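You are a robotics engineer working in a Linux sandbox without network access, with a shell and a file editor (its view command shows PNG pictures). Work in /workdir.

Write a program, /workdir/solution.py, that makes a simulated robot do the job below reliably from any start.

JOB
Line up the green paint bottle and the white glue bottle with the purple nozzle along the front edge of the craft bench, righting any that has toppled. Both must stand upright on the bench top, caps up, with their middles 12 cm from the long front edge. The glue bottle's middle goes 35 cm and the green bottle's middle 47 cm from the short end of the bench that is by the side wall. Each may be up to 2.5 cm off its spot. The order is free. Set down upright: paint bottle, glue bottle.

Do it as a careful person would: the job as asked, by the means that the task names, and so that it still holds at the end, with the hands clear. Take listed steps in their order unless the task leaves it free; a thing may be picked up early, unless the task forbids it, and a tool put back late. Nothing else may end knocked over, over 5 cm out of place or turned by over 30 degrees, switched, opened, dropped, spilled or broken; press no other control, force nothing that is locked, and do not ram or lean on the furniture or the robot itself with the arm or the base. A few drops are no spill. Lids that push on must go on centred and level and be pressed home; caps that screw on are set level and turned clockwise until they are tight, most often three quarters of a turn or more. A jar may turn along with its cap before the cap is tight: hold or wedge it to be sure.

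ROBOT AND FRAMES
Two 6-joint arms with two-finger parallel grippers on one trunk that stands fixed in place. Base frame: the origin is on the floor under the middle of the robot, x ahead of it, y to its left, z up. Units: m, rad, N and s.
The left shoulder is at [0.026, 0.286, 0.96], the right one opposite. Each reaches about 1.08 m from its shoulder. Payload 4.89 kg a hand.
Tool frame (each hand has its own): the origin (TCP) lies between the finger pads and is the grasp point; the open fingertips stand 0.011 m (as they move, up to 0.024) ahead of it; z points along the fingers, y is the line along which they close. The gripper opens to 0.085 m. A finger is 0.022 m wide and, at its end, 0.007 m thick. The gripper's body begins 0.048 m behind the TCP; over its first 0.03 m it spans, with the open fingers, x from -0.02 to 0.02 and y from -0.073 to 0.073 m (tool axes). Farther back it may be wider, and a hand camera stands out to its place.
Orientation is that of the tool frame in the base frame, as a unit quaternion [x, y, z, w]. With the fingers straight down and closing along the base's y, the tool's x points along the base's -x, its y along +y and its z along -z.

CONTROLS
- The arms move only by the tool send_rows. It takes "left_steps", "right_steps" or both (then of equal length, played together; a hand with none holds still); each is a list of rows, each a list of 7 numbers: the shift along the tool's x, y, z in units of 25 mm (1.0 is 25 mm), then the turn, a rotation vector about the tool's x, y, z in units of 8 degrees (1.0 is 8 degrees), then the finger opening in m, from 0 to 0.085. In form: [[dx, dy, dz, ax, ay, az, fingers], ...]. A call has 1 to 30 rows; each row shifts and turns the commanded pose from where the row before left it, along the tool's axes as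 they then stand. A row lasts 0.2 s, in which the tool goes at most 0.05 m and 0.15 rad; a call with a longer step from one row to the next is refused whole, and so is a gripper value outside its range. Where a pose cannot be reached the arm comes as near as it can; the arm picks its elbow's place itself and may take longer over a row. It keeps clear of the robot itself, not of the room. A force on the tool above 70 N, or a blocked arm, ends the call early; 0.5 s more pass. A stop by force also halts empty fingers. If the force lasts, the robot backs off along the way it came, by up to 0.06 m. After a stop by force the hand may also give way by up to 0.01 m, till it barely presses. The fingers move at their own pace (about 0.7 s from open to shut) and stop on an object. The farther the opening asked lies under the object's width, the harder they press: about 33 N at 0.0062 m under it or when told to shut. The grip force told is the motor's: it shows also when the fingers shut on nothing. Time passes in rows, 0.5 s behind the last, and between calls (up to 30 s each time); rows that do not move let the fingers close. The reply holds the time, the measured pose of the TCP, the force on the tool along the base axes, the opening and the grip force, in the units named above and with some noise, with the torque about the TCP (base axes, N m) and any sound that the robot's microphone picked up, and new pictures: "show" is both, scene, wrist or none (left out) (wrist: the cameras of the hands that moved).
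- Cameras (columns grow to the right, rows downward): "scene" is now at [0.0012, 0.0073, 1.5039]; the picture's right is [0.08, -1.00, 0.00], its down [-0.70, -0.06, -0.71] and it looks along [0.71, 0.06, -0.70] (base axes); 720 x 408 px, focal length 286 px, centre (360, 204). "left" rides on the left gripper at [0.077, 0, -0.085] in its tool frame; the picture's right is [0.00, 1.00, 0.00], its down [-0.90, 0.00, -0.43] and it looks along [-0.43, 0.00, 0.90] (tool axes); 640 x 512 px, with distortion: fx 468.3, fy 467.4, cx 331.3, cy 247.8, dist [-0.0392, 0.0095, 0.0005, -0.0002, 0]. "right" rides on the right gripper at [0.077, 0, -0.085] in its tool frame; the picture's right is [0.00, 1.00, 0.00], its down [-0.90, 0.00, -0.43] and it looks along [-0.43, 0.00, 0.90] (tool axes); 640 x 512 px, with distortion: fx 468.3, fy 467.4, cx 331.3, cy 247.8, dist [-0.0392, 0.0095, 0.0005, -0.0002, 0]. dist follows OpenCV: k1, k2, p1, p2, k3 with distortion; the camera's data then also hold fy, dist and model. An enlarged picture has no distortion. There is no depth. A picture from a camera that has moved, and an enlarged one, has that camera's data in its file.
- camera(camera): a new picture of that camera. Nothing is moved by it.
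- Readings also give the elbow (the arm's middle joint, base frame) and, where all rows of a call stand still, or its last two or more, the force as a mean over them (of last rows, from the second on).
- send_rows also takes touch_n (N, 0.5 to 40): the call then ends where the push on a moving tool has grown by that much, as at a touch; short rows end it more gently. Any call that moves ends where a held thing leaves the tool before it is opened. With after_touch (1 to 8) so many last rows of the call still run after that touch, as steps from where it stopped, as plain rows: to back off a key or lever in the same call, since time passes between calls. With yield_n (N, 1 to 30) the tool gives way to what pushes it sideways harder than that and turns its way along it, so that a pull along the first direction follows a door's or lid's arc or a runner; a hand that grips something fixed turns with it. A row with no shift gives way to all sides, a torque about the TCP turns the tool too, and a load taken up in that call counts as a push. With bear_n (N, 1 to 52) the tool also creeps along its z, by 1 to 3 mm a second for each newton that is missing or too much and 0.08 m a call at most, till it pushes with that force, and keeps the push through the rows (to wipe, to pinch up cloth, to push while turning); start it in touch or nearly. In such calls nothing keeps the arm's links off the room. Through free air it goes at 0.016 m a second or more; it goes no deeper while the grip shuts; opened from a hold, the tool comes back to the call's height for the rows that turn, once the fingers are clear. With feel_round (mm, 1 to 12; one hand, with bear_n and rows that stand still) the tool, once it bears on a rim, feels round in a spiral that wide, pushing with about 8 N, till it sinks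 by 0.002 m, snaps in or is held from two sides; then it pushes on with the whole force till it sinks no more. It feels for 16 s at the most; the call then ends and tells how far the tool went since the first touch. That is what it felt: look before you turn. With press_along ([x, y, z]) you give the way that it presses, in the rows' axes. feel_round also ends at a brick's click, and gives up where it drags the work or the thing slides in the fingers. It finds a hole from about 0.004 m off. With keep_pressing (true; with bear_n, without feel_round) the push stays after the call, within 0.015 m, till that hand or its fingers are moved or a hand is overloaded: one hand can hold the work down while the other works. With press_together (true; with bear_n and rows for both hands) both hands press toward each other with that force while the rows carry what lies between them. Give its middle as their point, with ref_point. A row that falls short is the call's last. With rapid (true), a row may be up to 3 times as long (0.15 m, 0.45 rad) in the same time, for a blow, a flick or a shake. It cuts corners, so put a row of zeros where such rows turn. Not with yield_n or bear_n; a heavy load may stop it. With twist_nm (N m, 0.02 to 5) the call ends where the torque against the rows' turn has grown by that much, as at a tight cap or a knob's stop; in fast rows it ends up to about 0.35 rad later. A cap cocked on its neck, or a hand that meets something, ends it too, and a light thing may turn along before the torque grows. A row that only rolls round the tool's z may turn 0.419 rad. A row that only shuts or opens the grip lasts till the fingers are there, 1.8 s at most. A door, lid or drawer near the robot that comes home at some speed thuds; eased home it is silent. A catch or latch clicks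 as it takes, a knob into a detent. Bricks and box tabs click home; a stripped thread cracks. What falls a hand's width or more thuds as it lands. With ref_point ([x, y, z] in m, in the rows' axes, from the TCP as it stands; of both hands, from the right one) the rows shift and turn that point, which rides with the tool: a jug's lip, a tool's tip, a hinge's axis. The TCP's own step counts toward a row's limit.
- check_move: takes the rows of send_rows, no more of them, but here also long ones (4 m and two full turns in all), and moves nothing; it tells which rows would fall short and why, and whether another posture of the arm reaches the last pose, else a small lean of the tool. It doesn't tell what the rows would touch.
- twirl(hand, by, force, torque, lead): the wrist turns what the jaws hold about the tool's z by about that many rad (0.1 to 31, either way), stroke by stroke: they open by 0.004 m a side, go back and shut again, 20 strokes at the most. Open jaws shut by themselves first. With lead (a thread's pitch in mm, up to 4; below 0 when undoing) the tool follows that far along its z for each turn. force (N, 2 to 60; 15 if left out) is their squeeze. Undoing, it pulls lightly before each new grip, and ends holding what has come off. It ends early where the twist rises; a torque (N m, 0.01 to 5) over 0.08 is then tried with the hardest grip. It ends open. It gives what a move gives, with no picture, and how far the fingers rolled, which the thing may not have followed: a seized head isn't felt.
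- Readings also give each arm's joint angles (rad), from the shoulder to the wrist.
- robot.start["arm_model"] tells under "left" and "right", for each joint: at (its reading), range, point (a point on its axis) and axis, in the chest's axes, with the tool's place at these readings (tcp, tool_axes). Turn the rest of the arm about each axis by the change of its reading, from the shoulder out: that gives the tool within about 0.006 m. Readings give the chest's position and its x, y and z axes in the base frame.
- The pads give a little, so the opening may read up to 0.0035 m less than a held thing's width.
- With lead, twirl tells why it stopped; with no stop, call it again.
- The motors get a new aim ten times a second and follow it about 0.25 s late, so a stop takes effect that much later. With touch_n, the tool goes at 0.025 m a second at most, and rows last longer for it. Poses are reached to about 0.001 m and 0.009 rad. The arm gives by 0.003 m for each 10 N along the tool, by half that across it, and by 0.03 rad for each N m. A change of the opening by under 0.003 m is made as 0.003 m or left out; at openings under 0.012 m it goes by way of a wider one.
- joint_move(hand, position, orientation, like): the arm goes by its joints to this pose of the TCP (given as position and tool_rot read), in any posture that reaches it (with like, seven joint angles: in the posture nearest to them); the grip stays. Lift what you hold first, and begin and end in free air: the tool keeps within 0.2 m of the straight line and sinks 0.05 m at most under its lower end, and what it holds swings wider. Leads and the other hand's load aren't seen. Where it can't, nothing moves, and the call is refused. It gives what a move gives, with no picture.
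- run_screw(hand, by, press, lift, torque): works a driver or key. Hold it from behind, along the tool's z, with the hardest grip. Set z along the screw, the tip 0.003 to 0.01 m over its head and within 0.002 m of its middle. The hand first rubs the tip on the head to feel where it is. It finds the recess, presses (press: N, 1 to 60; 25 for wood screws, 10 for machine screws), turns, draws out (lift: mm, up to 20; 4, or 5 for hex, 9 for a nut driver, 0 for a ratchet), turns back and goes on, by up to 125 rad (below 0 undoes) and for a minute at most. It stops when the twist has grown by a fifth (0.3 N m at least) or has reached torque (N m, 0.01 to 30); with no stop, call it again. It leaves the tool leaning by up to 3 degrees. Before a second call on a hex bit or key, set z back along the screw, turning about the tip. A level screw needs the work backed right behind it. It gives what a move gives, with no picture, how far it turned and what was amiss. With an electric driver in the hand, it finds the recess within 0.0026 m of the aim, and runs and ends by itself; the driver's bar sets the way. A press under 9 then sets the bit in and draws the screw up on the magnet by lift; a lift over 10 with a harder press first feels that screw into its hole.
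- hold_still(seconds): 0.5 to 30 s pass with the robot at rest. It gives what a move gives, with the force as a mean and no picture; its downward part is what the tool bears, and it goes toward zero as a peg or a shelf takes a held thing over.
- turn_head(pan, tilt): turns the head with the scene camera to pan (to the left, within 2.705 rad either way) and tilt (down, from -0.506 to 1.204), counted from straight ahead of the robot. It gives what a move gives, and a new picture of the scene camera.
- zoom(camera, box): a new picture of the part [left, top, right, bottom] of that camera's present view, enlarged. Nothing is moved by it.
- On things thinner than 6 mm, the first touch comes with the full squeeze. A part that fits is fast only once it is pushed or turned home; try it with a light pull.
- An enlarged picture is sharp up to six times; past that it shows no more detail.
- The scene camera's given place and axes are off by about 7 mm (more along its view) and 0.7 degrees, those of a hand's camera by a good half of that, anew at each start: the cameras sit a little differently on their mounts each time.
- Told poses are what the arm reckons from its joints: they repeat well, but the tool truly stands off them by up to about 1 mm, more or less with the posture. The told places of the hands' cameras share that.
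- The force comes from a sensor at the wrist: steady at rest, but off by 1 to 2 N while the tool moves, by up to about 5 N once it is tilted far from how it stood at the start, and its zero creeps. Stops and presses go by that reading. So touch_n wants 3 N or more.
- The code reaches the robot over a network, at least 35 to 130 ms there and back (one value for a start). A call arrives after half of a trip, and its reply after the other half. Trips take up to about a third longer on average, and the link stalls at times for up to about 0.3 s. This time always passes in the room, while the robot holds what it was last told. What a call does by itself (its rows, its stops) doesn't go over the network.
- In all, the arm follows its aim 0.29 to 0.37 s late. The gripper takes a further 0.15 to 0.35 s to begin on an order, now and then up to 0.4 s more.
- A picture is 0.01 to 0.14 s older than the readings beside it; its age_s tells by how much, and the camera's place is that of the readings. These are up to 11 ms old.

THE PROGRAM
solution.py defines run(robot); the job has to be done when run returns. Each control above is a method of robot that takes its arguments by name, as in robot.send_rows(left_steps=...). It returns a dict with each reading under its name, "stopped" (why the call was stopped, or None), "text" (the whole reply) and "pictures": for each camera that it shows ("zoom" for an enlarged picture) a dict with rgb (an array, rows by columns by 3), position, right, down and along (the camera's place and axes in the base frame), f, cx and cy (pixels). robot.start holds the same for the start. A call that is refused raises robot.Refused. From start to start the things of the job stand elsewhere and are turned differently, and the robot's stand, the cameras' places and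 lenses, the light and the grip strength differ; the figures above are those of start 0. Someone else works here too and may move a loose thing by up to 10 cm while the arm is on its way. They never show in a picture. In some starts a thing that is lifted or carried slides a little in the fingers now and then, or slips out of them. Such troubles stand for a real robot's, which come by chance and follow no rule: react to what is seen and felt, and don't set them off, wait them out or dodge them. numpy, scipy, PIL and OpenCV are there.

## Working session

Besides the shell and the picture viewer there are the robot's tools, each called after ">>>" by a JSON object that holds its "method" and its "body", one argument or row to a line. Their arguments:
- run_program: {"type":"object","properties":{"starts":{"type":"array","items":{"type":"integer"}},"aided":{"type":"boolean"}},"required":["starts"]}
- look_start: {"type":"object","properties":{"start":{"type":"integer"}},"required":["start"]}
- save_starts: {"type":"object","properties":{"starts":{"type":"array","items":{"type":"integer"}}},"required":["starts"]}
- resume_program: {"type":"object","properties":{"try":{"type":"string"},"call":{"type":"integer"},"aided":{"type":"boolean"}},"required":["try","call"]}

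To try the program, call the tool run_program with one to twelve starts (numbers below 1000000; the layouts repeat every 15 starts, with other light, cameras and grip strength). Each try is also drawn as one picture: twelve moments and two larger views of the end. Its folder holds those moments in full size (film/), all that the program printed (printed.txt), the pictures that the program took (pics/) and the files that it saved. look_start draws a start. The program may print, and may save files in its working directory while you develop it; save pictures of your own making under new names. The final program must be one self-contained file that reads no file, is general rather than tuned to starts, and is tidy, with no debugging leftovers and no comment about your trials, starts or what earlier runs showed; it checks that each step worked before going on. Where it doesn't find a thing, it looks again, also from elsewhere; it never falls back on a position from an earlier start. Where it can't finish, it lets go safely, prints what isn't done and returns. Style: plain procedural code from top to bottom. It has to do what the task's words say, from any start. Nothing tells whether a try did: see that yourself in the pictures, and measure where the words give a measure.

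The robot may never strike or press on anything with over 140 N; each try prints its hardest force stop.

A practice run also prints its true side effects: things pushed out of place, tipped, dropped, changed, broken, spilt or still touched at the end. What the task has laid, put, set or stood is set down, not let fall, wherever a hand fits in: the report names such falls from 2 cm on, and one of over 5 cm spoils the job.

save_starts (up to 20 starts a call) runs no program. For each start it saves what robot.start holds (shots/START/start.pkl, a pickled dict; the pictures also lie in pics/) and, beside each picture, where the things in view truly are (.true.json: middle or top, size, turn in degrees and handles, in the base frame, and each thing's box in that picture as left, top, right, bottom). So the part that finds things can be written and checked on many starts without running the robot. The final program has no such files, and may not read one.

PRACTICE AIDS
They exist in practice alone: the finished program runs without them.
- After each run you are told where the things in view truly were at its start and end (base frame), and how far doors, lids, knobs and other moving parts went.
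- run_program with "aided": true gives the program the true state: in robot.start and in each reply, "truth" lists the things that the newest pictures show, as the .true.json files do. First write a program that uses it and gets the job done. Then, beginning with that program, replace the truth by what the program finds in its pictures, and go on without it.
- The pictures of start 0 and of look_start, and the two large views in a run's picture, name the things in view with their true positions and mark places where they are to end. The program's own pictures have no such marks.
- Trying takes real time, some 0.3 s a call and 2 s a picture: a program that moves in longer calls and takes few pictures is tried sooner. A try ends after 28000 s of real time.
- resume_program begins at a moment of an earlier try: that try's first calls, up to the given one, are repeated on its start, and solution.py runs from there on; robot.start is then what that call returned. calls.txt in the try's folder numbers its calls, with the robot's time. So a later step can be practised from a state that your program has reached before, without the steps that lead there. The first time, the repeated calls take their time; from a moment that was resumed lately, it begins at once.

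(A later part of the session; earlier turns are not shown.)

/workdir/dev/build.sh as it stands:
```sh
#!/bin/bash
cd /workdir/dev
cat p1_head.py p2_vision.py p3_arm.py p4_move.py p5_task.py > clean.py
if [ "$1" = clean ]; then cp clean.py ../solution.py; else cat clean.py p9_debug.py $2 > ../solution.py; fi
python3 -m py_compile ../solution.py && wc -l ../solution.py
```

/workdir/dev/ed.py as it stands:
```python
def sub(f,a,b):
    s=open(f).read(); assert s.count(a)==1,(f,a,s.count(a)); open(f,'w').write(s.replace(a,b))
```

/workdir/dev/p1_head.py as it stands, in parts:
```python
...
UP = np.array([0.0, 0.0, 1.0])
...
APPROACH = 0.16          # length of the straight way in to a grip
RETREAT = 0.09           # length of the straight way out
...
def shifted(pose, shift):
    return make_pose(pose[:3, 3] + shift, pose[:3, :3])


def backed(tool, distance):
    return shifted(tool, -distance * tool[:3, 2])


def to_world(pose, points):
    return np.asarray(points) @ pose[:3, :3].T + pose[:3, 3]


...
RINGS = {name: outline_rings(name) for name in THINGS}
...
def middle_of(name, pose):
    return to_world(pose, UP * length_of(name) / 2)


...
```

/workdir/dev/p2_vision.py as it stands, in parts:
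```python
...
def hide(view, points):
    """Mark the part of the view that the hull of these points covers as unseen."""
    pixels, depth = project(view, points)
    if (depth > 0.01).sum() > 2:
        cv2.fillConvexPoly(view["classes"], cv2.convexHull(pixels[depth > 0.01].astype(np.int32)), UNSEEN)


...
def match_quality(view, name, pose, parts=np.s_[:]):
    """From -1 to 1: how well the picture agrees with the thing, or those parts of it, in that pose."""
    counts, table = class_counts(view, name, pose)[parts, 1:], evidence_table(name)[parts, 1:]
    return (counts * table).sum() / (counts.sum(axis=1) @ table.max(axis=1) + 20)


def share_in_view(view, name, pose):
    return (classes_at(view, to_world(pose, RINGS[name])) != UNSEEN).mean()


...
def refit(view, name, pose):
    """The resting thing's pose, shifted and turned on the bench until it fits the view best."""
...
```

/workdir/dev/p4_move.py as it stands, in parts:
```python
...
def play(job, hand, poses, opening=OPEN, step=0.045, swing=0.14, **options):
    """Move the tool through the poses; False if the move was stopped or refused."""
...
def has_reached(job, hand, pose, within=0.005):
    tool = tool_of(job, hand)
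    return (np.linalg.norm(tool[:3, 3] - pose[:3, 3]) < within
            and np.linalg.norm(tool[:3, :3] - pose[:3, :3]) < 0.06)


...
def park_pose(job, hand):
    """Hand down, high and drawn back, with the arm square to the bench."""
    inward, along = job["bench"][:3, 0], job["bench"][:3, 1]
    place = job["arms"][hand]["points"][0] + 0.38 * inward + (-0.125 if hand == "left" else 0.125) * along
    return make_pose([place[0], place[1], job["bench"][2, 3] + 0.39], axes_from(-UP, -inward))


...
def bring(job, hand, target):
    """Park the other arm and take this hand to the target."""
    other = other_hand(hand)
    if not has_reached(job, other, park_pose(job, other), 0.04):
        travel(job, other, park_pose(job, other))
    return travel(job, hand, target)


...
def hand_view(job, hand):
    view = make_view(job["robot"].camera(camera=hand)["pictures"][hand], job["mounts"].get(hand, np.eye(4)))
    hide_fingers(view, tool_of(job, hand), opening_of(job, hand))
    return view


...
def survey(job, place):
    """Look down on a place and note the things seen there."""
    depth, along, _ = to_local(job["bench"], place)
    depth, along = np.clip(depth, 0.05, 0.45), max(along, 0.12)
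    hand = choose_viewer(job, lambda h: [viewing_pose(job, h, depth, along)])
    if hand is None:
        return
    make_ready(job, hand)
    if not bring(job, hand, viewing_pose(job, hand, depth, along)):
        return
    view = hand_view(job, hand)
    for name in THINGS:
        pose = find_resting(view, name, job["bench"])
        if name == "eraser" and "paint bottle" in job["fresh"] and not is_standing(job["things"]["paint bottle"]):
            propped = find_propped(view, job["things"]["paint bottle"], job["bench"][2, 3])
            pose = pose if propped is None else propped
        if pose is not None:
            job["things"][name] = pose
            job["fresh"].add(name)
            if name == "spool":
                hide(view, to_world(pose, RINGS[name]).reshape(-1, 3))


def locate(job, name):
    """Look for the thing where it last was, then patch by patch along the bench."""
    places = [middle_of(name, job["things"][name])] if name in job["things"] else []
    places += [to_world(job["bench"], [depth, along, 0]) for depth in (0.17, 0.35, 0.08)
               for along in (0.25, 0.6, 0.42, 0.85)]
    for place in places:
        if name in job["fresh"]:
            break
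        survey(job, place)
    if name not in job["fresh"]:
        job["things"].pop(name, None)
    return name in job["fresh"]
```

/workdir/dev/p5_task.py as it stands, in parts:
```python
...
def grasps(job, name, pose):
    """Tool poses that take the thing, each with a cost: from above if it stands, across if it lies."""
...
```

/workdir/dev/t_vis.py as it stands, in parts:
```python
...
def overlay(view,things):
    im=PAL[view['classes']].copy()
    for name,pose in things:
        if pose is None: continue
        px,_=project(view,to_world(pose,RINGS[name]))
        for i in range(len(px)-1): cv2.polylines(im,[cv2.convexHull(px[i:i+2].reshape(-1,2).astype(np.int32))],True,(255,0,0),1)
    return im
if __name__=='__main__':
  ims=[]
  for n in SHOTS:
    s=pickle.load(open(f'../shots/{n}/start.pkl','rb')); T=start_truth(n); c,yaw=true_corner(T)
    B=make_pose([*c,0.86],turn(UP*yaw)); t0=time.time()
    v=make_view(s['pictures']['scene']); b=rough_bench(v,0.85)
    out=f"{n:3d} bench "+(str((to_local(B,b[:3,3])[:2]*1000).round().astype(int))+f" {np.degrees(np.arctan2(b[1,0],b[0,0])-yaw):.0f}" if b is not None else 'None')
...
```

```bash
cd /workdir/dev; cat p5_task.py p9_debug.py x_topple.py sl.sh
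```

```text
# ---------------------------------------------------------------- planning

def grasps(job, name, pose):
    """Tool poses that take the thing, each with a cost: from above if it stands, across if it lies."""
    height, short = THINGS[name]["standing grip" if is_standing(pose) else "lying grip"]
    axis = pose[:3, 2]
    if is_standing(pose):
        choices = [(turn(UP * a) @ -job["bench"][:3, 0], 15, 1, 0.1 * abs(a)) for a in np.radians(range(-150, 151, 30))]
    else:
        choices = [(UP, 65, 1, 0.0), (UP, 65, -1, 0.8), (UP, 85, -1, 1.2), (UP, 105, 1, 1.2)]
    result = []
    for side, angle, camera_side, cost in choices:
        fingers = -np.sin(np.radians(angle)) * side - np.cos(np.radians(angle)) * axis
        place = pose[:3, 3] + height * axis - short * fingers
        result.append((make_pose(place, axes_from(fingers, camera_side * (side - axis))), cost))
    return result


def grip_width(name, hold):
    """How wide the thing is between the pads."""
    level = to_local(hold, np.zeros(3))[2] - 0.005
    ring = RINGS[name][np.searchsorted(RINGS[name][:, 0, 2], level) - 1]
    return np.ptp(to_world(hold, ring)[:, 1])


def carry_path(job, name, thing, place, yaw, righting):
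    """Poses that bring the thing over the place, turned and perhaps righted, always just clear of the bench."""
    tipping = np.cross(thing[:3, 2], UP)
    tipping *= righting * np.arccos(np.clip(thing[2, 2], -1, 1)) / max(np.linalg.norm(tipping), 1e-9)
    start, path = middle_of(name, thing), []
    count = 1 + int(max(np.linalg.norm(tipping) / 0.27, abs(yaw) / 0.35, np.linalg.norm((place - start)[:2]) / 0.025))
    for share in np.arange(1, count + 1) / count:
        rotation = turn(UP * yaw * share) @ turn(tipping * share) @ thing[:3, :3]
        pose = make_pose(start + (place - start) * share - rotation[:, 2] * length_of(name) / 2, rotation)
        path.append(shifted(pose, UP * (job["bench"][2, 3] + CARRY_HEIGHT - lowest_of(name, pose))))
    return path


def propped_gap(job, name):
    """How far the foot of an eraser that leans on the lying thing stands off it; None if none does."""
    if "eraser" not in job["things"] or is_standing(job["things"][name]):
        return None
    pose, eraser = job["things"][name], job["things"]["eraser"]
    foot, top = to_local(pose, to_world(eraser, RINGS["eraser"]))
    touches = abs(top[:, 2].max()) < 0.008 and abs(top[:, 0].mean()) < 0.03
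    return -foot[:, 2].max() if touches and 0.7 < eraser[2, 2] < 0.998 else None


def spot_of(job, name):
    return to_world(job["bench"], [*THINGS[name]["spot"], 0])


def way_of(job, name, route):
    """The thing's poses on its way: up and away from what leant on it, then to the route's place.
    If it is upright by then, it goes on to its spot."""
    pose = job["things"][name]
    away = 0.0 if propped_gap(job, name) is None else 0.025
    way = [shifted(pose, UP * CARRY_HEIGHT + away * pose[:3, 2])]
    way += carry_path(job, name, way[-1], route["place"], route["yaw"], route["righting"])
    return way + (carry_path(job, name, way[-1], spot_of(job, name), 0.0, True) if route["righting"] else [])


def routes(job, name):
    """Ways to the spot and, as a last resort for a lying thing, ways to lay it along the front edge."""
    pose, bench = job["things"][name], job["bench"]
    halfway = (middle_of(name, pose) + spot_of(job, name)) / 2
    result = [{"place": halfway + bend * bench[:3, 0], "yaw": yaw, "righting": True, "cost": 8 * abs(bend)}
              for yaw in np.radians((0, -60, 60) if is_standing(pose) else range(-180, 181, 30))
              for bend in (0.0, -0.07, 0.1) if to_local(bench, halfway)[0] + bend > 0.06]
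    if not is_standing(pose):
        along = max(THINGS[name]["spot"][1] - 0.08, to_local(bench, middle_of(name, pose))[1])
        inward, sideways, _ = pose[:3, 2] @ bench[:3, :3]
        result += [{"place": to_world(bench, [0.14, along + shift, 0]), "righting": False, "cost": 10 + abs(shift),
                    "yaw": np.arctan2(side * inward, side * sideways)} for side in (-1, 1) for shift in (0, -0.1, 0.1)]
    return result


def plan_move(job, name):
    """The best hand, grasp and route for the thing; None if there is none."""
    pose, options = job["things"][name], []
    for route in routes(job, name):
        way = way_of(job, name, route)
        gap = least_gap(np.array([thing_balls(name, step) for step in way[1:]]), things_around(job, name))
        for grasp, grasp_cost in grasps(job, name, pose) if gap > 0 else []:
            carried = np.array(way) @ np.linalg.inv(pose) @ grasp
            down = shifted(carried[-1], -UP * CARRY_HEIGHT)
            options.append({"grasp": grasp, "route": route, "cost": grasp_cost + route["cost"] - 60 * min(gap, 0.02),
                            "tools": [backed(grasp, APPROACH), grasp, *carried, down, backed(down, RETREAT)]})
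    if not options:
        return None
    splits = np.cumsum([len(option["tools"]) for option in options])[:-1]
    best_cost, best = np.inf, None
    for hand in HANDS:
        arm, others = job["arms"][hand], obstacles(job, hand, name, parked=True)
        all_joints, all_good = inverse(arm, [tool for option in options for tool in option["tools"]])
        for option, joints, good in zip(options, np.split(all_joints, splits), np.split(all_good, splits)):
            steps = np.abs(np.diff(joints, axis=0)).max(axis=1)
            if not good.all() or steps.max() > 1.2:
                continue
            gap, back_row = clearances(job, arm_balls(arm, joints), others)
            cost = (option["cost"] - 60 * min(gap, 0.02) - 200 * min(back_row, 0.005) + 0.1 * steps.sum()
                    + np.abs(joints[:, 5] - np.pi / 2).max() ** 2 + max(0.0, 1.0 - joints[:, 3].min()))
            if gap > 0.002 and cost < best_cost:
                best_cost, best = cost, dict(option, hand=hand, cost=cost)
    return best


# ---------------------------------------------------------------- picking and placing

def close_in(job, name, plan):
    """Bring the open fingers round the thing, looking again on the way in. Gives the grasp, or
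    None, with the hand drawn back, if the thing has gone from where the plan has it."""
    hand, grasp, planned = plan["hand"], plan["grasp"], job["things"][name]
    if not bring(job, hand, backed(grasp, APPROACH)):
        return None
    for distance in (0.06, 0.0, None):
        view = hand_view(job, hand)
        pose = job["things"][name] = refit(view, name, job["things"][name])
        if (match_quality(view, name, pose) < 0.45 or pose[:3, 2] @ planned[:3, 2] < 0.97
                or np.linalg.norm(middle_of(name, pose) - middle_of(name, planned)) > 0.015):
            break
        if distance is None:
            if not has_reached(job, hand, grasp):
                break
            job["things"][name] = aimed_at
            return grasp
        aimed_at = pose
        grasp = min((tool for tool, _ in grasps(job, name, pose)), key=lambda t: np.abs(t - plan["grasp"]).sum())
        gently = {} if distance else {"touch_n": 8}
        play(job, hand, [backed(grasp, 0.06), backed(grasp, distance)], step=0.025, **gently)
    play(job, hand, [backed(grasp, APPROACH)], step=0.025)
    return None


def stand_propped_up(job, hand, axis, gap, opening):
    """Slide the gripped bottle slowly against what leans on it until that stands on its own foot."""
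    pushed = shifted(tool_of(job, hand), UP * 0.001 - axis * np.clip(gap + 0.002, 0.012, 0.028))
    play(job, hand, [pushed], opening, step=0.002)
    play(job, hand, [shifted(pushed, axis * 0.004)], opening, step=0.002)


def still_holds(job, hand, width):
    return abs(opening_of(job, hand) - width) < 0.004


def carry(job, hand, name, way, hold, opening):
    """Carry the gripped thing along the way in short legs, looking after each whether it has slid.
    Gives its latest pose in the tool's frame. Ends early where it is better set down and gripped anew."""
    arm, gripped, width = job["arms"][hand], hold, opening_of(job, hand)
    bias = hold @ np.linalg.inv(find_in_hand(hand_view(job, hand), name, tool_of(job, hand), hold))
    gap = propped_gap(job, name)
    if gap is not None:
        stand_propped_up(job, hand, job["things"][name][:3, 2], gap, opening)
    for leg in [way[:1]] + [way[i:i + 2] for i in range(1, len(way), 2)]:
        tools = list(np.array(leg) @ np.linalg.inv(hold))
        joints, good = inverse(arm, tools)
        if hold is not gripped and not (good.all() and clearances(
                job, arm_balls(arm, joints), obstacles(job, hand, name))[0] > -0.003):
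            break
        if not play(job, hand, tools, opening, step=0.013, swing=0.1) or not still_holds(job, hand, width):
            break
        now = bias @ find_in_hand(hand_view(job, hand), name, tool_of(job, hand), np.linalg.inv(bias) @ hold)
        slide = np.linalg.norm(middle_of(name, now) - middle_of(name, gripped))
        hold = now if slide > 0.004 else gripped
        if slide > REGRIP_SLIDE and not 0.1 < leg[-1][2, 2] < 0.99:
            print(f"The {name} slid in the fingers; setting it down to grip it anew.")
            break
    return hold


def set_down(job, hand, name, hold, opening):
    """Lower the held thing until the bench is felt to bear it."""
    for _ in range(3):
        before = tool_of(job, hand)
        gap = max(0.0, lowest_of(name, before @ hold) - job["bench"][2, 3])
        touched = not play(job, hand, [shifted(before, -UP * (gap + 0.008))], opening, step=0.004, touch_n=4)
        sunk = before[2, 3] - tool_of(job, hand)[2, 3]
        if touched and (gap - sunk < 0.003 or sunk < 0.002):
            return


def move_thing(job, name, plan):
    """One try at taking the thing along the planned route and setting it down. It ends with the
    hand open and drawn back, whatever happens on the way."""
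    hand = plan["hand"]
    make_ready(job, hand)
    job["fresh"].clear()
    grasp = close_in(job, name, plan)
    if grasp is None:
        return
    hold = np.linalg.inv(grasp) @ job["things"][name]
    expected = grip_width(name, hold)
    opening = expected - SQUEEZE
    set_fingers(job, hand, opening)
    width = opening_of(job, hand)
    if abs(width - expected) > 0.005:
        print(f"The grip on the {name} is not right; letting go.")
        back_out(job, hand)
        return
    hold = carry(job, hand, name, way_of(job, name, plan["route"]), hold, opening)
    if still_holds(job, hand, width):
        set_down(job, hand, name, hold, opening)
    else:
        print(f"The {name} slipped from the fingers.")
    job["things"][name] = tool_of(job, hand) @ hold
    back_out(job, hand)


# ---------------------------------------------------------------- the job

def is_in_place(job, name):
    pose = job["things"][name]
    return is_standing(pose) and np.linalg.norm((middle_of(name, pose) - spot_of(job, name))[:2]) < ON_SPOT


def run(robot):
    job = {"robot": robot, "now": robot.start, "bench": None, "things": {}, "fresh": set(), "mounts": {},
           "arms": {hand: read_arm(robot.start, hand) for hand in HANDS},
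           "head": np.array(robot.start["pictures"]["scene"]["position"])}
    job["cameras"] = {hand: np.linalg.inv(tool_of(job, hand)) @ make_view(robot.start["pictures"][hand])["pose"]
                      for hand in HANDS}
    if not find_bench(job):
        print("Not done: the bench's corner was not found, and neither bottle was moved.")
        return

    for tries_left in range(16, -1, -1):
        found = [name for name in reversed(BOTTLES) if locate(job, name)]
        todo = [name for name in BOTTLES if name in found and not is_in_place(job, name)]
        if not todo or not tries_left:
            break
        for name in todo:
            plan = plan_move(job, name)
            if plan is not None:
                move_thing(job, name, plan)
                break
        else:
            break

    for hand in HANDS:
        travel(job, hand, park_pose(job, hand))
    for name in BOTTLES:
        if name not in found:
            print(f"Not done: the {name} was not found.")
        elif name in todo:
            print(f"Not done: the {name} is not upright on its spot.")
        else:
            print(f"The {name} stands on its spot.")


# ======== development wrapper
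import time as _time, traceback as _tb
_LAST={}; _LOG=[]; _TRUTH={}; _JOB={}
def _log(*a): _LOG.append(' '.join(str(x) for x in a))
def _mm(v): return (np.asarray(v)*1000).round().astype(int).tolist()
def _desc(name,p):
    if p is None: return 'None'
    m=middle_of(name,p); out=f"{_mm(m)} tilt {np.degrees(np.arccos(np.clip(p[2,2],-1,1))):.0f} hd {np.degrees(np.arctan2(p[1,2],p[0,2])):.0f}"
    t=_TRUTH.get('pink eraser' if name=='eraser' else name)
    if t: out+=f" ERR {_mm(m-t['centre'])} true tilt {t['tilt']} foot {t['foot_top_z'][0]}"
    return out
class _Robot:
    def __init__(s,r): s._r=r; s.start=r.start; s.Refused=r.Refused; s._note(r.start)
    def _note(s,r):
        for t in r.get('truth') or []:
            old=_TRUTH.get(t['name']); _TRUTH[t['name']]=t
    def __getattr__(s,k):
        def f(**kw):
            r=getattr(s._r,k)(**kw); s._note(r); s.n=s.__dict__.get('n',0)+1
            if k=='camera': _LAST.update(pic=r['pictures'][kw['camera']],cam=kw['camera'])
            if k=='send_rows':
                h='left' if 'left_steps' in kw else 'right'
                _log(f"   #{s.n} {h} {len(kw[h+'_steps'])} t={r['time']} p={_mm(r[h+'_position'])} F={r[h+'_ft_force']} w={r[h+'_gripper_width']} g={r[h+'_grasp_force']} {('STOP '+r['stopped'][:90]) if r['stopped'] else ''}")
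            elif k!='camera': _log(f"   #{s.n} {k} {kw}")
            return r
        return f
def _wrap(name,fmt):
    f=globals()[name]
    def g(*a,**k):
        t=_time.process_time(); r=f(*a,**k); m=fmt(r,*a,**k)
        if m: _log(name,m,f'({_time.process_time()-t:.1f}s)')
        return r
    globals()[name]=g
def _b(b): return 'None' if b is None else f"{_mm(b[:3,3])} {np.degrees(np.arctan2(b[1,0],b[0,0])):.1f}"
_wrap('rough_bench',lambda r,*a:_b(r))
_wrap('exact_bench',lambda r,*a:_b(r))
_wrap('calibrate',lambda r,*a:'None' if r is None else f"shift {_mm(r[0][:3,3])} rot {np.degrees(Rotation.from_matrix(r[0][:3,:3]).as_rotvec()).round(2)} height {r[1]:.4f}")
_wrap('find_resting',lambda r,v,n,*a:r is not None and f"{n} {_desc(n,r)} q {match_quality(v,n,r):.2f} sh {share_in_view(v,n,r):.2f}")
_wrap('find_propped',lambda r,v,*a:_desc('eraser',r)+('' if r is None else f" q {match_quality(v,'eraser',r):.2f}"))
_wrap('find_in_hand',lambda r,v,n,t,h:f"{n[0]} {_desc(n,t@r)} change {_mm(middle_of(n,r)-middle_of(n,h))} {np.degrees(Rotation.from_matrix(r[:3,:3]@h[:3,:3].T).as_rotvec()[1]):.0f}")
_wrap('plan_move',lambda r,j,n,*a:f"{n} "+('None' if r is None else f"{r['hand']} z {r['grasp'][:3,2].round(2)} x {r['grasp'][:3,0].round(2)} yaw {np.degrees(r['route']['yaw']):.0f} via {_mm(r['route']['place'])} {r['route']['righting']} cost {r['cost']:.2f}"))
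_wrap('travel',lambda r,j,h,t:(not r) and f"FAILED {h} {_mm(t[:3,3])}")
_wrap('carry',lambda r,j,h,n,*a:_desc(n,tool_of(j,h)@r))
_wrap('close_in',lambda r,*a:r is None and "FAILED")
_wrap('stand_propped_up',lambda r,j,h,a,g,o:f"gap {g:.4f}")
_wrap('find_bench',lambda r,j:_JOB.update(j=j))
import pickle as _pk
_HELD=[]
_fih=find_in_hand
def find_in_hand(v,n,t,h):
    _HELD.append({'pose':v['pose'],'name':n,'tool':t,'hold':h,'truth':_TRUTH.get(n),'pic':_LAST['pic'],'mount':_JOB['j']['mounts'][_LAST['cam']],'opening':opening_of(_JOB['j'],_LAST['cam'])})
    return _fih(v,n,t,h)
_run=run
def run(robot):
    try: _run(_Robot(robot))
    except Exception:
        _log(_tb.format_exc()); print(_tb.format_exc()[-600:])
    _pk.dump(_HELD,open('held.pkl','wb'))
    open('log.txt','w').write('\n'.join(_LOG)+'\n')

_done=set(); _carry=carry
def carry(job,hand,name,way,hold,opening):
    if name in _done: return _carry(job,hand,name,way,hold,opening)
    _done.add(name)
    rng=np.random.default_rng(int(abs(job['robot'].start['left_position'][0])*1e4)+len(name))
    if name[0]=='p':
        k=next(i for i,p in enumerate(way) if p[2,2]>0.999); way=way[:k+1]; a=rng.choice([-100,-60,-30,0,30])
    else:
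        way=way[:1]+carry_path(job,name,way[0],to_world(job['bench'],[0.13,0.24,0]),0,True); a=rng.choice([-130,-90,-50,60,130])
    d=turn(UP*np.radians(a))@job['bench'][:3,0]; last=way[-1]
    for t in (0.2,0.4,0.6):
        R=turn(np.cross(UP,d)*t)@last[:3,:3]; p=make_pose(last[:3,3],R); way=way+[shifted(p,UP*(job['bench'][2,3]+0.012-lowest_of(name,p)))]
    _log('SABOTAGE',name,a); print('topple',name,a)
    return _carry(job,hand,name,way,hold,opening)
#!/bin/bash
# short log
sed -n '/plan_move/,$p' $1/log.txt | grep -v "^find_resting\|^find_propped" | sed 's/ ([0-9.]*s)//; s/paint bottle/P/; s/glue bottle/G/; s/ g=.*STOP.*left the tool.*/ LEFT/; s/ g=.*STOP.*/ STOP/; s/true tilt/tt/g; s/find_in_hand/ih/; s/ hd [-0-9]*//' | grep -v "w=0.08" | cut -c1-120
```

```bash
cd /workdir; ls runs | tail -12; grep -n -B12 -A6 "travel FAILED" runs/011_start16/log.txt | head -70 | cut -c1-190; cat dev/ed.py dev/util.py dev/base.py
```

```text
009_start6
010_start1
010_start12
010_start13
010_start14
010_start4
011_start0
011_start16
011_start2
011_start5
011_start7
011_start9
52-   #47 left 14 t=83.3 p=[332, 604, 1172] F=[0.9, -0.7, 0.9] w=0.0853 g=0.0 
53-find_resting paint bottle [370, 796, 887] tilt 90 hd 76 ERR [0, 0, -2] true tilt 90 foot 0.85 q 0.87 sh 0.85 (0.1s)
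54-find_resting spool [241, 775, 880] tilt 0 hd 0 q 0.69 sh 1.00 (0.1s)
55-find_resting eraser [267, 747, 886] tilt 0 hd 0 ERR [-1, -3, -1] true tilt 90 foot 0.86 q 0.67 sh 0.90 (0.1s)
56-find_propped None (0.0s)
57-plan_move paint bottle left z [ 0.06  0.25 -0.97] x [-0.23 -0.94 -0.26] yaw 59 via [356, 641, 859] False cost 12.31 (0.7s)
58-   #49 left 9 t=86.9 p=[363, 763, 1044] F=[-0.7, 0.0, 0.0] w=0.0853 g=0.0 
59-find_resting paint bottle [370, 797, 887] tilt 90 hd 76 ERR [0, 1, -2] true tilt 90 foot 0.85 q 0.85 sh 0.95 (0.1s)
60-   #51 left 6 t=89.1 p=[368, 791, 947] F=[-0.4, -0.4, 0.0] w=0.0853 g=0.1 
61-find_resting paint bottle [355, 738, 887] tilt 90 hd -104 ERR [-15, -58, -2] true tilt 90 foot 0.85 q 0.94 sh 0.50 (0.3s)
62-   #53 left 3 t=90.8 p=[365, 778, 996] F=[-1.3, 0.0, -1.0] w=0.0853 g=0.1 
63-close_in FAILED (0.5s)
64:travel FAILED left [624, 341, 1164] (0.0s)
65:travel FAILED left [577, 355, 1172] (0.0s)
66-   #54 left 10 t=93.6 p=[330, 604, 1172] F=[0.1, 0.3, 0.3] w=0.0853 g=0.0 
67-find_resting paint bottle [370, 796, 887] tilt 90 hd 77 ERR [0, 0, -2] true tilt 90 foot 0.85 q 0.87 sh 0.85 (0.1s)
68-find_resting spool [241, 775, 880] tilt 0 hd 0 q 0.70 sh 1.00 (0.1s)
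69-find_resting eraser [268, 746, 886] tilt 0 hd 0 ERR [0, -4, -1] true tilt 90 foot 0.86 q 0.66 sh 0.90 (0.1s)
70-find_propped None (0.0s)
71-   #56 left 6 t=96.0 p=[457, 476, 1172] F=[-0.5, 0.8, 0.7] w=0.0853 g=0.0 
72-find_resting glue bottle [759, 403, 880] tilt 90 hd -5 ERR [60, -12, -67] true tilt 0 foot 0.86 q 0.76 sh 0.77 (0.1s)
73-find_propped None (0.0s)
74-plan_move paint bottle left z [ 0.06  0.25 -0.97] x [-0.22 -0.94 -0.26] yaw 58 via [356, 641, 859] False cost 12.30 (0.7s)
75-   #58 left 15 t=100.7 p=[361, 762, 1042] F=[-0.6, 0.0, -0.2] w=0.0853 g=0.2 
76-find_resting paint bottle [370, 798, 887] tilt 90 hd 76 ERR [0, 2, -2] true tilt 90 foot 0.85 q 0.83 sh 1.00 (0.1s)
77-   #60 left 5 t=102.7 p=[368, 790, 947] F=[-0.9, -0.1, 0.2] w=0.0853 g=0.0 
78-find_resting paint bottle [355, 738, 887] tilt 90 hd -104 ERR [-15, -58, -2] true tilt 90 foot 0.85 q 0.93 sh 0.50 (0.2s)
79-   #62 left 3 t=104.4 p=[365, 777, 995] F=[-1.1, 0.2, -0.3] w=0.0853 g=0.0 
80-close_in FAILED (0.4s)
81:travel FAILED left [670, 316, 1156] (0.0s)
82:travel FAILED left [577, 355, 1172] (0.0s)
83-   #63 left 10 t=107.2 p=[330, 604, 1172] F=[-0.1, -0.5, 0.8] w=0.0853 g=0.0 
84-find_resting paint bottle [370, 796, 887] tilt 90 hd 76 ERR [0, 0, -2] true tilt 90 foot 0.85 q 0.87 sh 0.85 (0.1s)
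85-find_resting spool [241, 775, 880] tilt 0 hd 0 q 0.70 sh 1.00 (0.1s)
86-find_resting eraser [268, 747, 886] tilt 0 hd 0 ERR [0, -3, -1] true tilt 90 foot 0.86 q 0.67 sh 0.90 (0.1s)
87-find_propped None (0.0s)
88-   #65 left 6 t=109.6 p=[457, 475, 1172] F=[-0.3, 0.6, 0.4] w=0.0853 g=0.1 
--
93-find_resting eraser [267, 747, 886] tilt 0 hd 0 ERR [-1, -3, -1] true tilt 90 foot 0.86 q 0.76 sh 1.00 (0.0s)
94-find_propped None (0.0s)
95-   #69 left 29 t=121.2 p=[636, 414, 1130] F=[-1.6, 0.7, 0.0] w=0.0853 g=0.0 
96-find_resting glue bottle [697, 413, 946] tilt 0 hd 0 ERR [-2, -2, -1] true tilt 0 foot 0.86 q 0.89 sh 1.00 (0.1s)
97-find_propped None (0.0s)
98-plan_move paint bottle left z [ 0.06  0.25 -0.97] x [-0.22 -0.94 -0.26] yaw 58 via [357, 640, 859] False cost 12.46 (0.8s)
99-   #71 left 21 t=127.3 p=[363, 762, 1043] F=[-1.0, -0.2, -0.2] w=0.0853 g=0.1 
100-find_resting paint bottle [370, 797, 887] tilt 90 hd 76 ERR [0, 1, -2] true tilt 90 foot 0.85 q 0.85 sh 0.95 (0.1s)
101-   #73 left 6 t=129.4 p=[368, 790, 946] F=[-0.6, -0.3, 0.2] w=0.0853 g=0.2 
102-find_resting paint bottle [355, 738, 887] tilt 90 hd -104 ERR [-15, -58, -2] true tilt 90 foot 0.85 q 0.92 sh 0.50 (0.2s)
103-   #75 left 3 t=131.1 p=[365, 777, 995] F=[-1.2, 0.5, -0.5] w=0.0853 g=0.1 
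104-close_in FAILED (0.4s)
105:travel FAILED left [624, 342, 1164] (0.0s)
106:travel FAILED left [577, 355, 1172] (0.0s)
107-   #76 left 10 t=133.9 p=[330, 604, 1174] F=[0.3, 0.5, -0.4] w=0.0853 g=0.1 
108-find_resting paint bottle [370, 796, 887] tilt 90 hd 76 ERR [0, 0, -2] true tilt 90 foot 0.85 q 0.87 sh 0.85 (0.1s)
109-find_resting spool [241, 775, 880] tilt 0 hd 0 q 0.68 sh 1.00 (0.1s)
110-find_resting eraser [267, 747, 886] tilt 0 hd 0 ERR [-1, -3, -1] true tilt 90 foot 0.86 q 0.67 sh 0.90 (0.1s)
111-find_propped None (0.0s)
112-   #78 left 6 t=136.3 p=[458, 475, 1172] F=[-0.6, 0.7, 0.5] w=0.0853 g=0.0 
--
116-find_resting eraser [266, 747, 886] tilt 0 hd 0 ERR [-2, -3, -1] true tilt 90 foot 0.86 q 0.78 sh 1.00 (0.0s)
117-find_propped None (0.0s)
118-   #82 left 29 t=147.9 p=[638, 416, 1132] F=[-1.4, 0.7, 0.0] w=0.0853 g=0.0 
119-find_resting glue bottle [697, 413, 946] tilt 0 hd 0 ERR [-2, -2, -1] true tilt 0 foot 0.86 q 0.89 sh 1.00 (0.1s)
120-find_propped None (0.0s)
121-plan_move paint bottle left z [ 0.06  0.25 -0.97] x [-0.22 -0.94 -0.26] yaw 58 via [357, 640, 859] False cost 12.49 (0.7s)
122-   #84 left 21 t=153.9 p=[364, 764, 1045] F=[0.0, -0.6, 0.1] w=0.0853 g=0.1 
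123-find_resting paint bottle [370, 797, 887] tilt 90 hd 76 ERR [0, 1, -2] true tilt 90 foot 0.85 q 0.87 sh 0.94 (0.1s)
124-   #86 left 6 t=156.0 p=[369, 790, 947] F=[-0.8, -0.6, 0.1] w=0.0853 g=0.0 
125-find_resting paint bottle [355, 738, 887] tilt 90 hd -104 ERR [-15, -58, -2] true tilt 90 foot 0.85 q 0.93 sh 0.50 (0.3s)
126-   #88 left 3 t=157.7 p=[365, 778, 996] F=[-1.2, 0.0, -0.7] w=0.0853 g=0.1 
def sub(f,a,b):
    s=open(f).read(); assert s.count(a)==1,(f,a,s.count(a)); open(f,'w').write(s.replace(a,b))
import json,pickle,glob,os,sys,numpy as np,cv2
from PIL import Image
def load_pic(png):
    p=json.load(open(png[:-4]+'.json'))
    p={k:(np.array(v) if isinstance(v,list) else v) for k,v in p.items()}
    p['rgb']=np.array(Image.open(png).convert('RGB')); return p
def start_truth(n):
    T={}
    for c in ('scene','left','right'):
        for t in json.load(open(f'/workdir/shots/{n}/pics/000_{c}.true.json'))['things']: T[t['name']]=t
    return T
def true_corner(T):
    b=T['craft bench']; yaw=np.radians(b['yaw']+90)
    n=np.array([np.cos(yaw),np.sin(yaw)]); l=np.array([-n[1],n[0]])
    return np.array(b['top'][:2])-0.305*n-0.98*l, yaw
def montage(ims,w,cols,out):
    ims=[cv2.resize(i,(w,int(i.shape[0]*w/i.shape[1])),interpolation=cv2.INTER_AREA) for i in ims]
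    h=max(i.shape[0] for i in ims); M=np.zeros((h*((len(ims)+cols-1)//cols),w*cols,3),np.uint8)
    for k,i in enumerate(ims): M[(k//cols)*h:(k//cols)*h+i.shape[0],(k%cols)*w:(k%cols+1)*w]=i
    Image.fromarray(M).save(out)
SHOTS=sorted(int(os.path.basename(d)) for d in glob.glob('/workdir/shots/*'))
import numpy as np, cv2, pickle
from scipy.spatial.transform import Rotation
UP=np.array([0,0,1.])
def unit(v):
    v=np.asarray(v,float); return v/np.linalg.norm(v)
def pose(r,h):
    return np.array(r[h+'_position']), Rotation.from_quat(r[h+'_tool_rot']).as_matrix()
def frame(z,x):
    z=unit(z); y=unit(np.cross(z,x)); return np.column_stack([np.cross(y,z),y,z])
def rows_for(p,R,way,grip,step=0.04,turn=0.12):
    rows=[]
    for p1,R1 in way:
        rv=Rotation.from_matrix(R.T@R1).as_rotvec()
        n=max(1,int(np.ceil(max(np.linalg.norm(p1-p)/step,np.linalg.norm(rv)/turn))))
        for i in range(n):
            Ri=R@Rotation.from_rotvec(rv*i/n).as_matrix()
            rows.append([*(Ri.T@(p1-p)/n/0.025),*(rv/n/np.radians(8)),grip])
        p,R=p1,R1
    return [[float(v) for v in r] for r in rows]
S={}
def brief(r,h):
    return f"t={r['time']} p={r[h+'_position']} F={r[h+'_ft_force']} T={r[h+'_wrist_torque']} w={r[h+'_gripper_width']} g={r[h+'_grasp_force']} q={r[h+'_joint angles']} stop={r['stopped']}"
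def go(robot,h,way,grip,step=0.04,turn=0.12,**kw):
    p,R=pose(S['r'],h)
    rows=rows_for(p,R,way,grip,step,turn)
    for i in range(0,len(rows),30):
        S['r']=robot.send_rows(**{h+'_steps':rows[i:i+30]},**kw)
        print(h,brief(S['r'],h))
        if S['r']['stopped']: print(S['r']['text']); break
    return S['r']
def grip(robot,h,w):
    S['r']=robot.send_rows(**{h+'_steps':[[0,0,0,0,0,0,w]]*3}); print('grip',brief(S['r'],h)); return S['r']
def truth(r,name):
    t=r.get('truth')
    if isinstance(t,dict): t=t.get('things',t)
    for x in t or []:
        if x['name']==name: return x
```

```bash
cd /workdir/dev; cat > e1.py <<'EOF'
from ed import sub
s=open('p5_task.py').read()
a=s.index('def close_in('); b=s.index('def stand_propped_up')
new='''def look_again(job, hand, name, expected):
    """The thing's pose in a new picture; None if it is no longer about where it is expected."""
    view = hand_view(job, hand)
    pose = refit(view, name, expected)
    moved = np.linalg.norm(middle_of(name, pose) - middle_of(name, expected))
    unmoved = moved < 0.015 and pose[:3, 2] @ expected[:3, 2] > 0.97
    return pose if unmoved and match_quality(view, name, pose) > 0.45 else None


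def close_in(job, name, plan):
    """Bring the open fingers round the thing, looking again on the way in. Gives the grasp, or
    None, with the hand drawn back, if the thing isn't where the plan has it."""
    hand, grasp = plan["hand"], plan["grasp"]
    if not bring(job, hand, backed(grasp, APPROACH)):
        return None
    for distance, options in ((0.06, {}), (0.0, {"touch_n": 8})):
        pose = look_again(job, hand, name, job["things"][name])
        if pose is None:
            break
        job["things"][name] = pose
        grasp = min((tool for tool, _ in grasps(job, name, pose)), key=lambda t: np.abs(t - plan["grasp"]).sum())
        play(job, hand, [backed(grasp, 0.06), backed(grasp, distance)], step=0.025, **options)
    if has_reached(job, hand, grasp) and look_again(job, hand, name, job["things"][name]) is not None:
        return grasp
    play(job, hand, [backed(grasp, APPROACH)], step=0.025)
    return None


'''
open('p5_task.py','w').write(s[:a]+new+s[b:])

sub('p5_task.py','''    if grasp is None:
        return
    hold''','''    if grasp is None:
        print(f"The {name} was not reached where it had been seen; looking for it again.")
        job["missed"].append(plan["grasp"])
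        return
    hold''')
sub('p5_task.py','''letting go.")
''','''letting go.")
        job["missed"].append(plan["grasp"])
''')
sub('p5_task.py','''            options.append({"grasp": grasp, "route": route, "cost": grasp_cost + route["cost"] - 60 * min(gap, 0.02),
''','''            misses = sum(np.abs(grasp - missed).max() < 0.03 for missed in job["missed"])
            options.append({"grasp": grasp, "route": route,
                            "cost": grasp_cost + route["cost"] + misses - 60 * min(gap, 0.02),
''')
sub('p5_task.py','''"fresh": set(), "mounts": {},
           "arms"''','''"fresh": set(),
           "mounts": {}, "missed": [], "arms"''')

sub('p4_move.py','''    """Look down on a place and note the things seen there."""''','''    """Look down on a place and note the things seen there; those seen whole count as fresh."""''')
sub('p4_move.py','''        if pose is not None:
            job["things"][name] = pose
            job["fresh"].add(name)
            if name == "spool":
                hide(view, to_world(pose, RINGS[name]).reshape(-1, 3))
''','''        if pose is None:
            continue
        whole = share_in_view(view, name, pose) > 0.97
        if whole or name not in job["fresh"]:
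            job["things"][name] = pose
        if whole:
            job["fresh"].add(name)
        if name == "spool":
            hide(view, to_world(pose, RINGS[name]).reshape(-1, 3))
''')
s=open('p4_move.py').read()
a=s.index('def locate(')
new='''def locate(job, name):
    """Look for the thing where it last showed, and patch by patch along the bench."""
    patches = [to_world(job["bench"], [depth, along, 0]) for depth in (0.17, 0.35, 0.08)
               for along in (0.25, 0.6, 0.42, 0.85)]
    while name not in job["fresh"] and patches:
        last_seen = job["things"].get(name)
        survey(job, patches.pop(0) if last_seen is None else middle_of(name, last_seen))
        if last_seen is not None and name not in job["fresh"]:
            ...
    return name in job["fresh"]


'''
EOF
echo
```

```text
(no output)
```

```bash
cd /workdir/dev; python3 - <<'EOF'
s=open('e1.py').read()
a=s.index("new='''def locate")
s=s[:a]+"""new='''def locate(job, name):
    \"\"\"Look for the thing where it last showed, and patch by patch along the bench.\"\"\"
    for depth, along in SEARCH_PATCHES:
        if name in job["things"] and name not in job["fresh"]:
            survey(job, middle_of(name, job["things"][name]))
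        if name in job["fresh"]:
            break
        job["things"].pop(name, None)
        survey(job, to_world(job["bench"], [depth, along, 0]))
    return name in job["fresh"]


'''
open('p4_move.py','w').write(s[:a]+new)
sub('p4_move.py','''        whole = share_in_view(view, name, pose) > 0.97
        if whole or name not in job["fresh"]:
            job["things"][name] = pose
        if whole:
''','''        sure = share_in_view(view, name, pose) > 0.97 or np.linalg.norm((middle_of(name, pose) - place)[:2]) < 0.04
        if sure or name not in job["fresh"]:
            job["things"][name] = pose
        if sure:
''')
sub('p4_move.py','those seen whole count as fresh','those seen well count as fresh')
sub('p1_head.py','''may stand

''','''may stand
SEARCH_PATCHES = [(depth, along) for depth in (0.17, 0.35, 0.08) for along in (0.25, 0.6, 0.42, 0.85)]

''')
sub('p4_move.py','''    above_here, above_there = (shifted(pose, UP * max(0.0, high - pose[2, 3])) for pose in (tool, target))
''','''    drawn_back, park = backed(tool, RETREAT), park_pose(job, hand)
    above_here, above_there = (shifted(pose, UP * max(0.0, high - pose[2, 3])) for pose in (tool, target))
''')
sub('p4_move.py','''    for stops in ([], [above_here], [above_there], [above_here, above_there], [above_here, park_pose(job, hand)]):
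''','''    for stops in ([], [above_here], [above_there], [above_here, above_there], [above_here, park],
                  [drawn_back], [drawn_back, above_there], [drawn_back, park], [park]):
''')
"""
open('e1.py','w').write(s)
EOF
python3 e1.py && ./build.sh dbg x_topple.py
```

```text
1163 ../solution.py
```

>>> {"method": "run_program", "body": {
  "starts": [0,5,7,9,16],
  "aided": true
}}

```text
start 0: the program ran to its end; ended at 472 s after 258 calls; force stops 0; side effects: none; picture: runs/012_start0/film.png
truly, at the start (base frame, m): paint bottle middle [0.724, 0.187, 0.889], turned 180.0 degrees; craft bench top [0.875, 0.52, 0.86], turned -90.0 degrees; glue bottle middle [0.788, -0.264, 0.947], turned 44.0 degrees; bottle cap middle [0.724, 0.113, 0.889], turned 180.0 degrees; pink eraser middle [0.72, 0.28, 0.888], turned 92.0 degrees; thread spool middle [0.72, 0.331, 0.881], turned -90.0 degrees
truly, at the end (base frame, m): paint bottle middle [0.709, 0.041, 0.889], turned 0.0 degrees; craft bench top [0.875, 0.52, 0.86], turned -90.0 degrees; glue bottle middle [0.788, -0.264, 0.947], turned 44.0 degrees
truly, parts that move: horse near hindleg turns from -40 (shut) to 70 (open) degrees: 0 at the start, 0 to 0 on the way, 0 at the end; horse tail turns from -70 (shut) to 10 (open) degrees: 0 at the start, 0 to 0 on the way, 0 at the end; horse near foreleg turns from -40 (shut) to 70 (open) degrees: -0 at the start, -0 to -0 on the way, -0 at the end; horse near hind cannon turns from -80 (shut) to 20 (open) degrees: -0 at the start, -0 to -0 on the way, -0 at the end; horse neck turns from -70 (shut) to 15 (open) degrees: -0 at the start, -0 to -0 on the way, -0 at the end; horse near fore cannon turns from -80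 (shut) to 20 (open) degrees: -0 at the start, -0 to -0 on the way, -0 at the end; horse off hindleg turns from -40 (shut) to 70 (open) degrees: 0 at the start, 0 to 0 on the way, 0 at the end; horse head turns from -30 (shut) to 30 (open) degrees: -0 at the start, -0 to -0 on the way, -0 at the end
topple paint bottle 0
The paint bottle was not reached where it had been seen; looking for it again.
The paint bottle was not reached where it had been seen; looking for it again.
The paint bottle was not reached where it had been seen; looking for it again.
The paint bottle was not reached where it had been seen; looking for it again.
The paint bottle was not reached where it had been seen; looking for it again.
The paint bottle was not reached where it had been seen; looking for it again.
The paint bottle was not reached where it had been seen; looking for it again.
The paint bottle was not reached where it had been seen; looking for it again.
The paint bottle was not reached where it had been seen; looking for it again.
The paint bottle was not reached where it had been seen; looking for it again.
The paint bottle was not reached where it had been seen; looking for it again.
The paint bottle was not reached where it had been seen; looking for it again.
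The paint bottle was not reached where it had been seen; looking for it again.
The paint bottle was not reached where it had been seen; looking for it again.
Not done: the paint bottle is not upright on its spot.
Not done: the glue bottle is not upright on its spot.

start 5: the program ran to its end; ended at 281 s after 180 calls; force stops 0; side effects: none; picture: runs/012_start5/film.png
truly, at the start (base frame, m): paint bottle middle [0.724, 0.187, 0.889], turned 180.0 degrees; craft bench top [0.875, 0.52, 0.86], turned -90.0 degrees; glue bottle middle [0.761, -0.193, 0.947], turned 137.0 degrees; pink eraser middle [0.72, 0.28, 0.888], turned 92.0 degrees; bottle cap middle [0.724, 0.113, 0.889], turned 180.0 degrees; thread spool middle [0.72, 0.331, 0.881], turned -90.0 degrees
truly, at the end (base frame, m): paint bottle middle [0.688, 0.012, 0.939], turned -166.0 degrees; craft bench top [0.875, 0.52, 0.86], turned -90.0 degrees; glue bottle middle [0.686, -0.106, 0.947], turned 15.0 degrees; bottle cap middle [0.688, 0.012, 1.013], turned -166.0 degrees
truly, parts that move: horse near hindleg turns from -40 (shut) to 70 (open) degrees: 0 at the start, 0 to 0 on the way, 0 at the end; horse tail turns from -70 (shut) to 10 (open) degrees: 0 at the start, 0 to 0 on the way, 0 at the end; horse near foreleg turns from -40 (shut) to 70 (open) degrees: -0 at the start, -0 to -0 on the way, -0 at the end; horse near hind cannon turns from -80 (shut) to 20 (open) degrees: -0 at the start, -0 to -0 on the way, -0 at the end; horse neck turns from -70 (shut) to 15 (open) degrees: -0 at the start, -0 to -0 on the way, -0 at the end; horse near fore cannon turns from -80 (shut) to 20 (open) degrees: -0 at the start, -0 to -0 on the way, -0 at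 the end; horse head turns from -30 (shut) to 30 (open) degrees: -0 at the start, -0 to -0 on the way, -0 at the end; sander switch turns from -12 (shut) to 12 (open) degrees: -12 at the start, -12 to -12 on the way, -12 at the end
topple paint bottle 30
The paint bottle slid in the fingers; setting it down to grip it anew.
topple glue bottle 130
The glue bottle slid in the fingers; setting it down to grip it anew.
The paint bottle stands on its spot.
The glue bottle stands on its spot.

start 7: the program ran to its end; ended at 295 s after 186 calls; force stops 0; side effects: none; picture: runs/012_start7/film.png
truly, at the start (base frame, m): paint bottle middle [0.724, 0.137, 0.889], turned 180.0 degrees; craft bench top [0.875, 0.47, 0.86], turned -90.0 degrees; glue bottle middle [0.763, -0.276, 0.947], turned 153.0 degrees; back room light switch rocker middle [0.3, -0.635, 1.293], turned to 7.0 degrees (shut -7.0, open 7.0); pink eraser middle [0.72, 0.23, 0.888], turned 92.0 degrees; bottle cap middle [0.724, 0.063, 0.889], turned 180.0 degrees; thread spool middle [0.72, 0.281, 0.881], turned -90.0 degrees
truly, at the end (base frame, m): paint bottle middle [0.681, -0.04, 0.939], turned -38.0 degrees; craft bench top [0.875, 0.47, 0.86], turned -90.0 degrees; glue bottle middle [0.685, -0.159, 0.947], turned 94.0 degrees; back room light switch rocker middle [0.3, -0.635, 1.293], turned to 7.0 degrees (shut -7.0, open 7.0); bottle cap middle [0.681, -0.04, 1.013], turned -38.0 degrees
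truly, parts that move: back room light switch rocker turns from -7 (shut) to 7 (open) degrees: 7 at the start, 7 to 7 on the way, 7 at the end; horse near hindleg turns from -40 (shut) to 70 (open) degrees: 0 at the start, 0 to 0 on the way, 0 at the end; horse near foreleg turns from -40 (shut) to 70 (open) degrees: -0 at the start, -0 to -0 on the way, -0 at the end; horse near hind cannon turns from -80 (shut) to 20 (open) degrees: -0 at the start, -0 to -0 on the way, -0 at the end; horse neck turns from -70 (shut) to 15 (open) degrees: -0 at the start, -0 to -0 on the way, -0 at the end; horse near fore cannon turns from -80 (shut) to 20 (open) degrees: -0 at the start, -0 to -0 on the way, -0 at the end; horse tail turns from -70 (shut) to 10 (open) degrees: 0 at the start, 0 to 0 on the way, 0 at the end; horse head turns from -30 (shut) to 30 (open) degrees: -0 at the start, -0 to -0 on the way, -0 at the end
topple paint bottle 30
topple glue bottle 60
The glue bottle was not reached where it had been seen; looking for it again.
The paint bottle stands on its spot.
The glue bottle stands on its spot.

start 9: the program ran to its end; ended at 245 s after 152 calls; force stops 0; side effects: none; picture: runs/012_start9/film.png
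truly, at the start (base frame, m): paint bottle middle [0.724, 0.187, 0.889], turned 180.0 degrees; craft bench top [0.875, 0.52, 0.86], turned -90.0 degrees; glue bottle middle [0.744, -0.25, 0.947], turned 4.0 degrees; bottle cap middle [0.724, 0.113, 0.889], turned 180.0 degrees; pink eraser middle [0.72, 0.28, 0.888], turned 92.0 degrees; thread spool middle [0.72, 0.331, 0.881], turned -90.0 degrees; horse near hindleg middle [0.9, -0.363, 0.995], turned to 0.0 degrees (shut -40.0, open 70.0); horse near foreleg middle [0.943, -0.244, 0.995], turned to -0.0 degrees (shut -40.0, open 70.0); horse neck middle [0.986, -0.225, 1.101], turned to -0.0 degrees (shut -70.0, open 15.0); horse near hind cannon middle [0.898, -0.368, 0.914], turned to -0.0 degrees (shut -80.0, open 20.0); wooden model horse middle [0.954, -0.313, 0.969], turned -110.0 degrees; horse head middle [1.003, -0.179, 1.125], turned to -0.0 degrees (shut -30.0, open 30.0); horse near fore cannon middle [0.943, -0.244, 0.914], turned to -0.0 degrees (shut -80.0, open 20.0)
truly, at the end (base frame, m): paint bottle middle [0.685, 0.009, 0.939], turned 128.0 degrees; craft bench top [0.875, 0.52, 0.86], turned -90.0 degrees; glue bottle middle [0.687, -0.11, 0.947], turned 122.0 degrees; back room light switch rocker middle [0.3, -0.585, 1.293], turned to 7.0 degrees (shut -7.0, open 7.0); bottle cap middle [0.685, 0.009, 1.013], turned 128.0 degrees
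truly, parts that move: horse near hindleg turns from -40 (shut) to 70 (open) degrees: 0 at the start, 0 to 0 on the way, 0 at the end; horse near foreleg turns from -40 (shut) to 70 (open) degrees: -0 at the start, -0 to -0 on the way, -0 at the end; horse neck turns from -70 (shut) to 15 (open) degrees: -0 at the start, -0 to -0 on the way, -0 at the end; horse near hind cannon turns from -80 (shut) to 20 (open) degrees: -0 at the start, -0 to -0 on the way, -0 at the end; horse head turns from -30 (shut) to 30 (open) degrees: -0 at the start, -0 to -0 on the way, -0 at the end; horse near fore cannon turns from -80 (shut) to 20 (open) degrees: -0 at the start, -0 to -0 on the way, -0 at the end; horse tail turns from -70 (shut) to 10 (open) degrees: 0 at the start, 0 to 0 on the way, 0 at the end; horse off hindleg turns from -40 (shut) to 70 (open) degrees: 0 at the start, 0 to 0 on the way, 0 at the end
topple paint bottle -100
topple glue bottle -90
The paint bottle stands on its spot.
The glue bottle stands on its spot.

start 16: the program ran to its end; ended at 323 s after 213 calls; force stops 0; side effects: none; picture: runs/012_start16/film.png
truly, at the start (base frame, m): paint bottle middle [0.344, 0.68, 0.889], turned -135.0 degrees; craft bench top [0.215, 1.022, 0.86], turned -45.0 degrees; glue bottle middle [0.699, 0.415, 0.947], turned 86.0 degrees; thread spool middle [0.24, 0.778, 0.881], turned -45.0 degrees; pink eraser middle [0.275, 0.742, 0.888], turned 137.0 degrees; glue gun switch middle [0.115, 1.064, 0.892], turned to -12.0 degrees (shut -12.0, open 12.0); pyrography pen middle [0.399, 0.923, 0.879], turned -45.0 degrees; pyrography pen switch middle [0.441, 0.88, 0.89], turned to -12.0 degrees (shut -12.0, open 12.0); small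 picture frame middle [-0.064, 0.969, 0.867], turned -43.0 degrees; pen rest tile middle [0.399, 0.923, 0.863], turned -45.0 degrees; glue gun trigger middle [0.097, 1.098, 0.875], slid to -0.0 (shut 0.0, open 0.012); glue gun middle [0.112, 1.088, 0.875], turned -45.0 degrees; glue gun cord middle [0.241, 1.106, 0.877]
truly, at the end (base frame, m): paint bottle middle [0.442, 0.531, 0.939], turned -54.0 degrees; glue bottle middle [0.526, 0.444, 0.947], turned 33.0 degrees; bottle cap middle [0.442, 0.531, 1.013], turned -54.0 degrees; horse head middle [0.8, 0.618, 1.125], turned to -0.0 degrees (shut -30.0, open 30.0); pink eraser middle [0.269, 0.749, 0.887], turned -51.0 degrees; horse neck middle [0.821, 0.573, 1.101], turned to -0.0 degrees (shut -70.0, open 15.0); palm sander middle [0.663, 0.719, 0.917], turned -35.0 degrees; thread spool middle [0.24, 0.778, 0.881], turned -45.0 degrees
truly, parts that move: glue gun switch turns from -12 (shut) to 12 (open) degrees: -12 at the start, -12 to -12 on the way, -12 at the end; pyrography pen switch turns from -12 (shut) to 12 (open) degrees: -12 at the start, -12 to -12 on the way, -12 at the end; glue gun trigger slides from 0 (shut) to 12 (open) mm: -0 at the start, -0 to -0 on the way, -0 at the end; horse near hindleg turns from -40 (shut) to 70 (open) degrees: 0 at the start, 0 to 0 on the way, 0 at the end; horse tail turns from -70 (shut) to 10 (open) degrees: 0 at the start, 0 to 0 on the way, 0 at the end; horse near foreleg turns from -40 (shut) to 70 (open) degrees: -0 at the start, -0 to -0 on the way, -0 at the end; horse neck turns from -70 (shut) to 15 (open) degrees: -0 at the start, -0 to -0 on the way, -0 at the end; horse head turns from -30 (shut) to 30 (open) degrees: -0 at the start, -0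 to -0 on the way, -0 at the end
topple paint bottle 0
The paint bottle slid in the fingers; setting it down to grip it anew.
The paint bottle slid in the fingers; setting it down to grip it anew.
The paint bottle slid in the fingers; setting it down to grip it anew.
The paint bottle slid in the fingers; setting it down to grip it anew.
The paint bottle slid in the fingers; setting it down to grip it anew.
topple glue bottle -130
The glue bottle slipped from the fingers.
The glue bottle slid in the fingers; setting it down to grip it anew.
The glue bottle slid in the fingers; setting it down to grip it anew.
The paint bottle stands on its spot.
The glue bottle stands on its spot.
```

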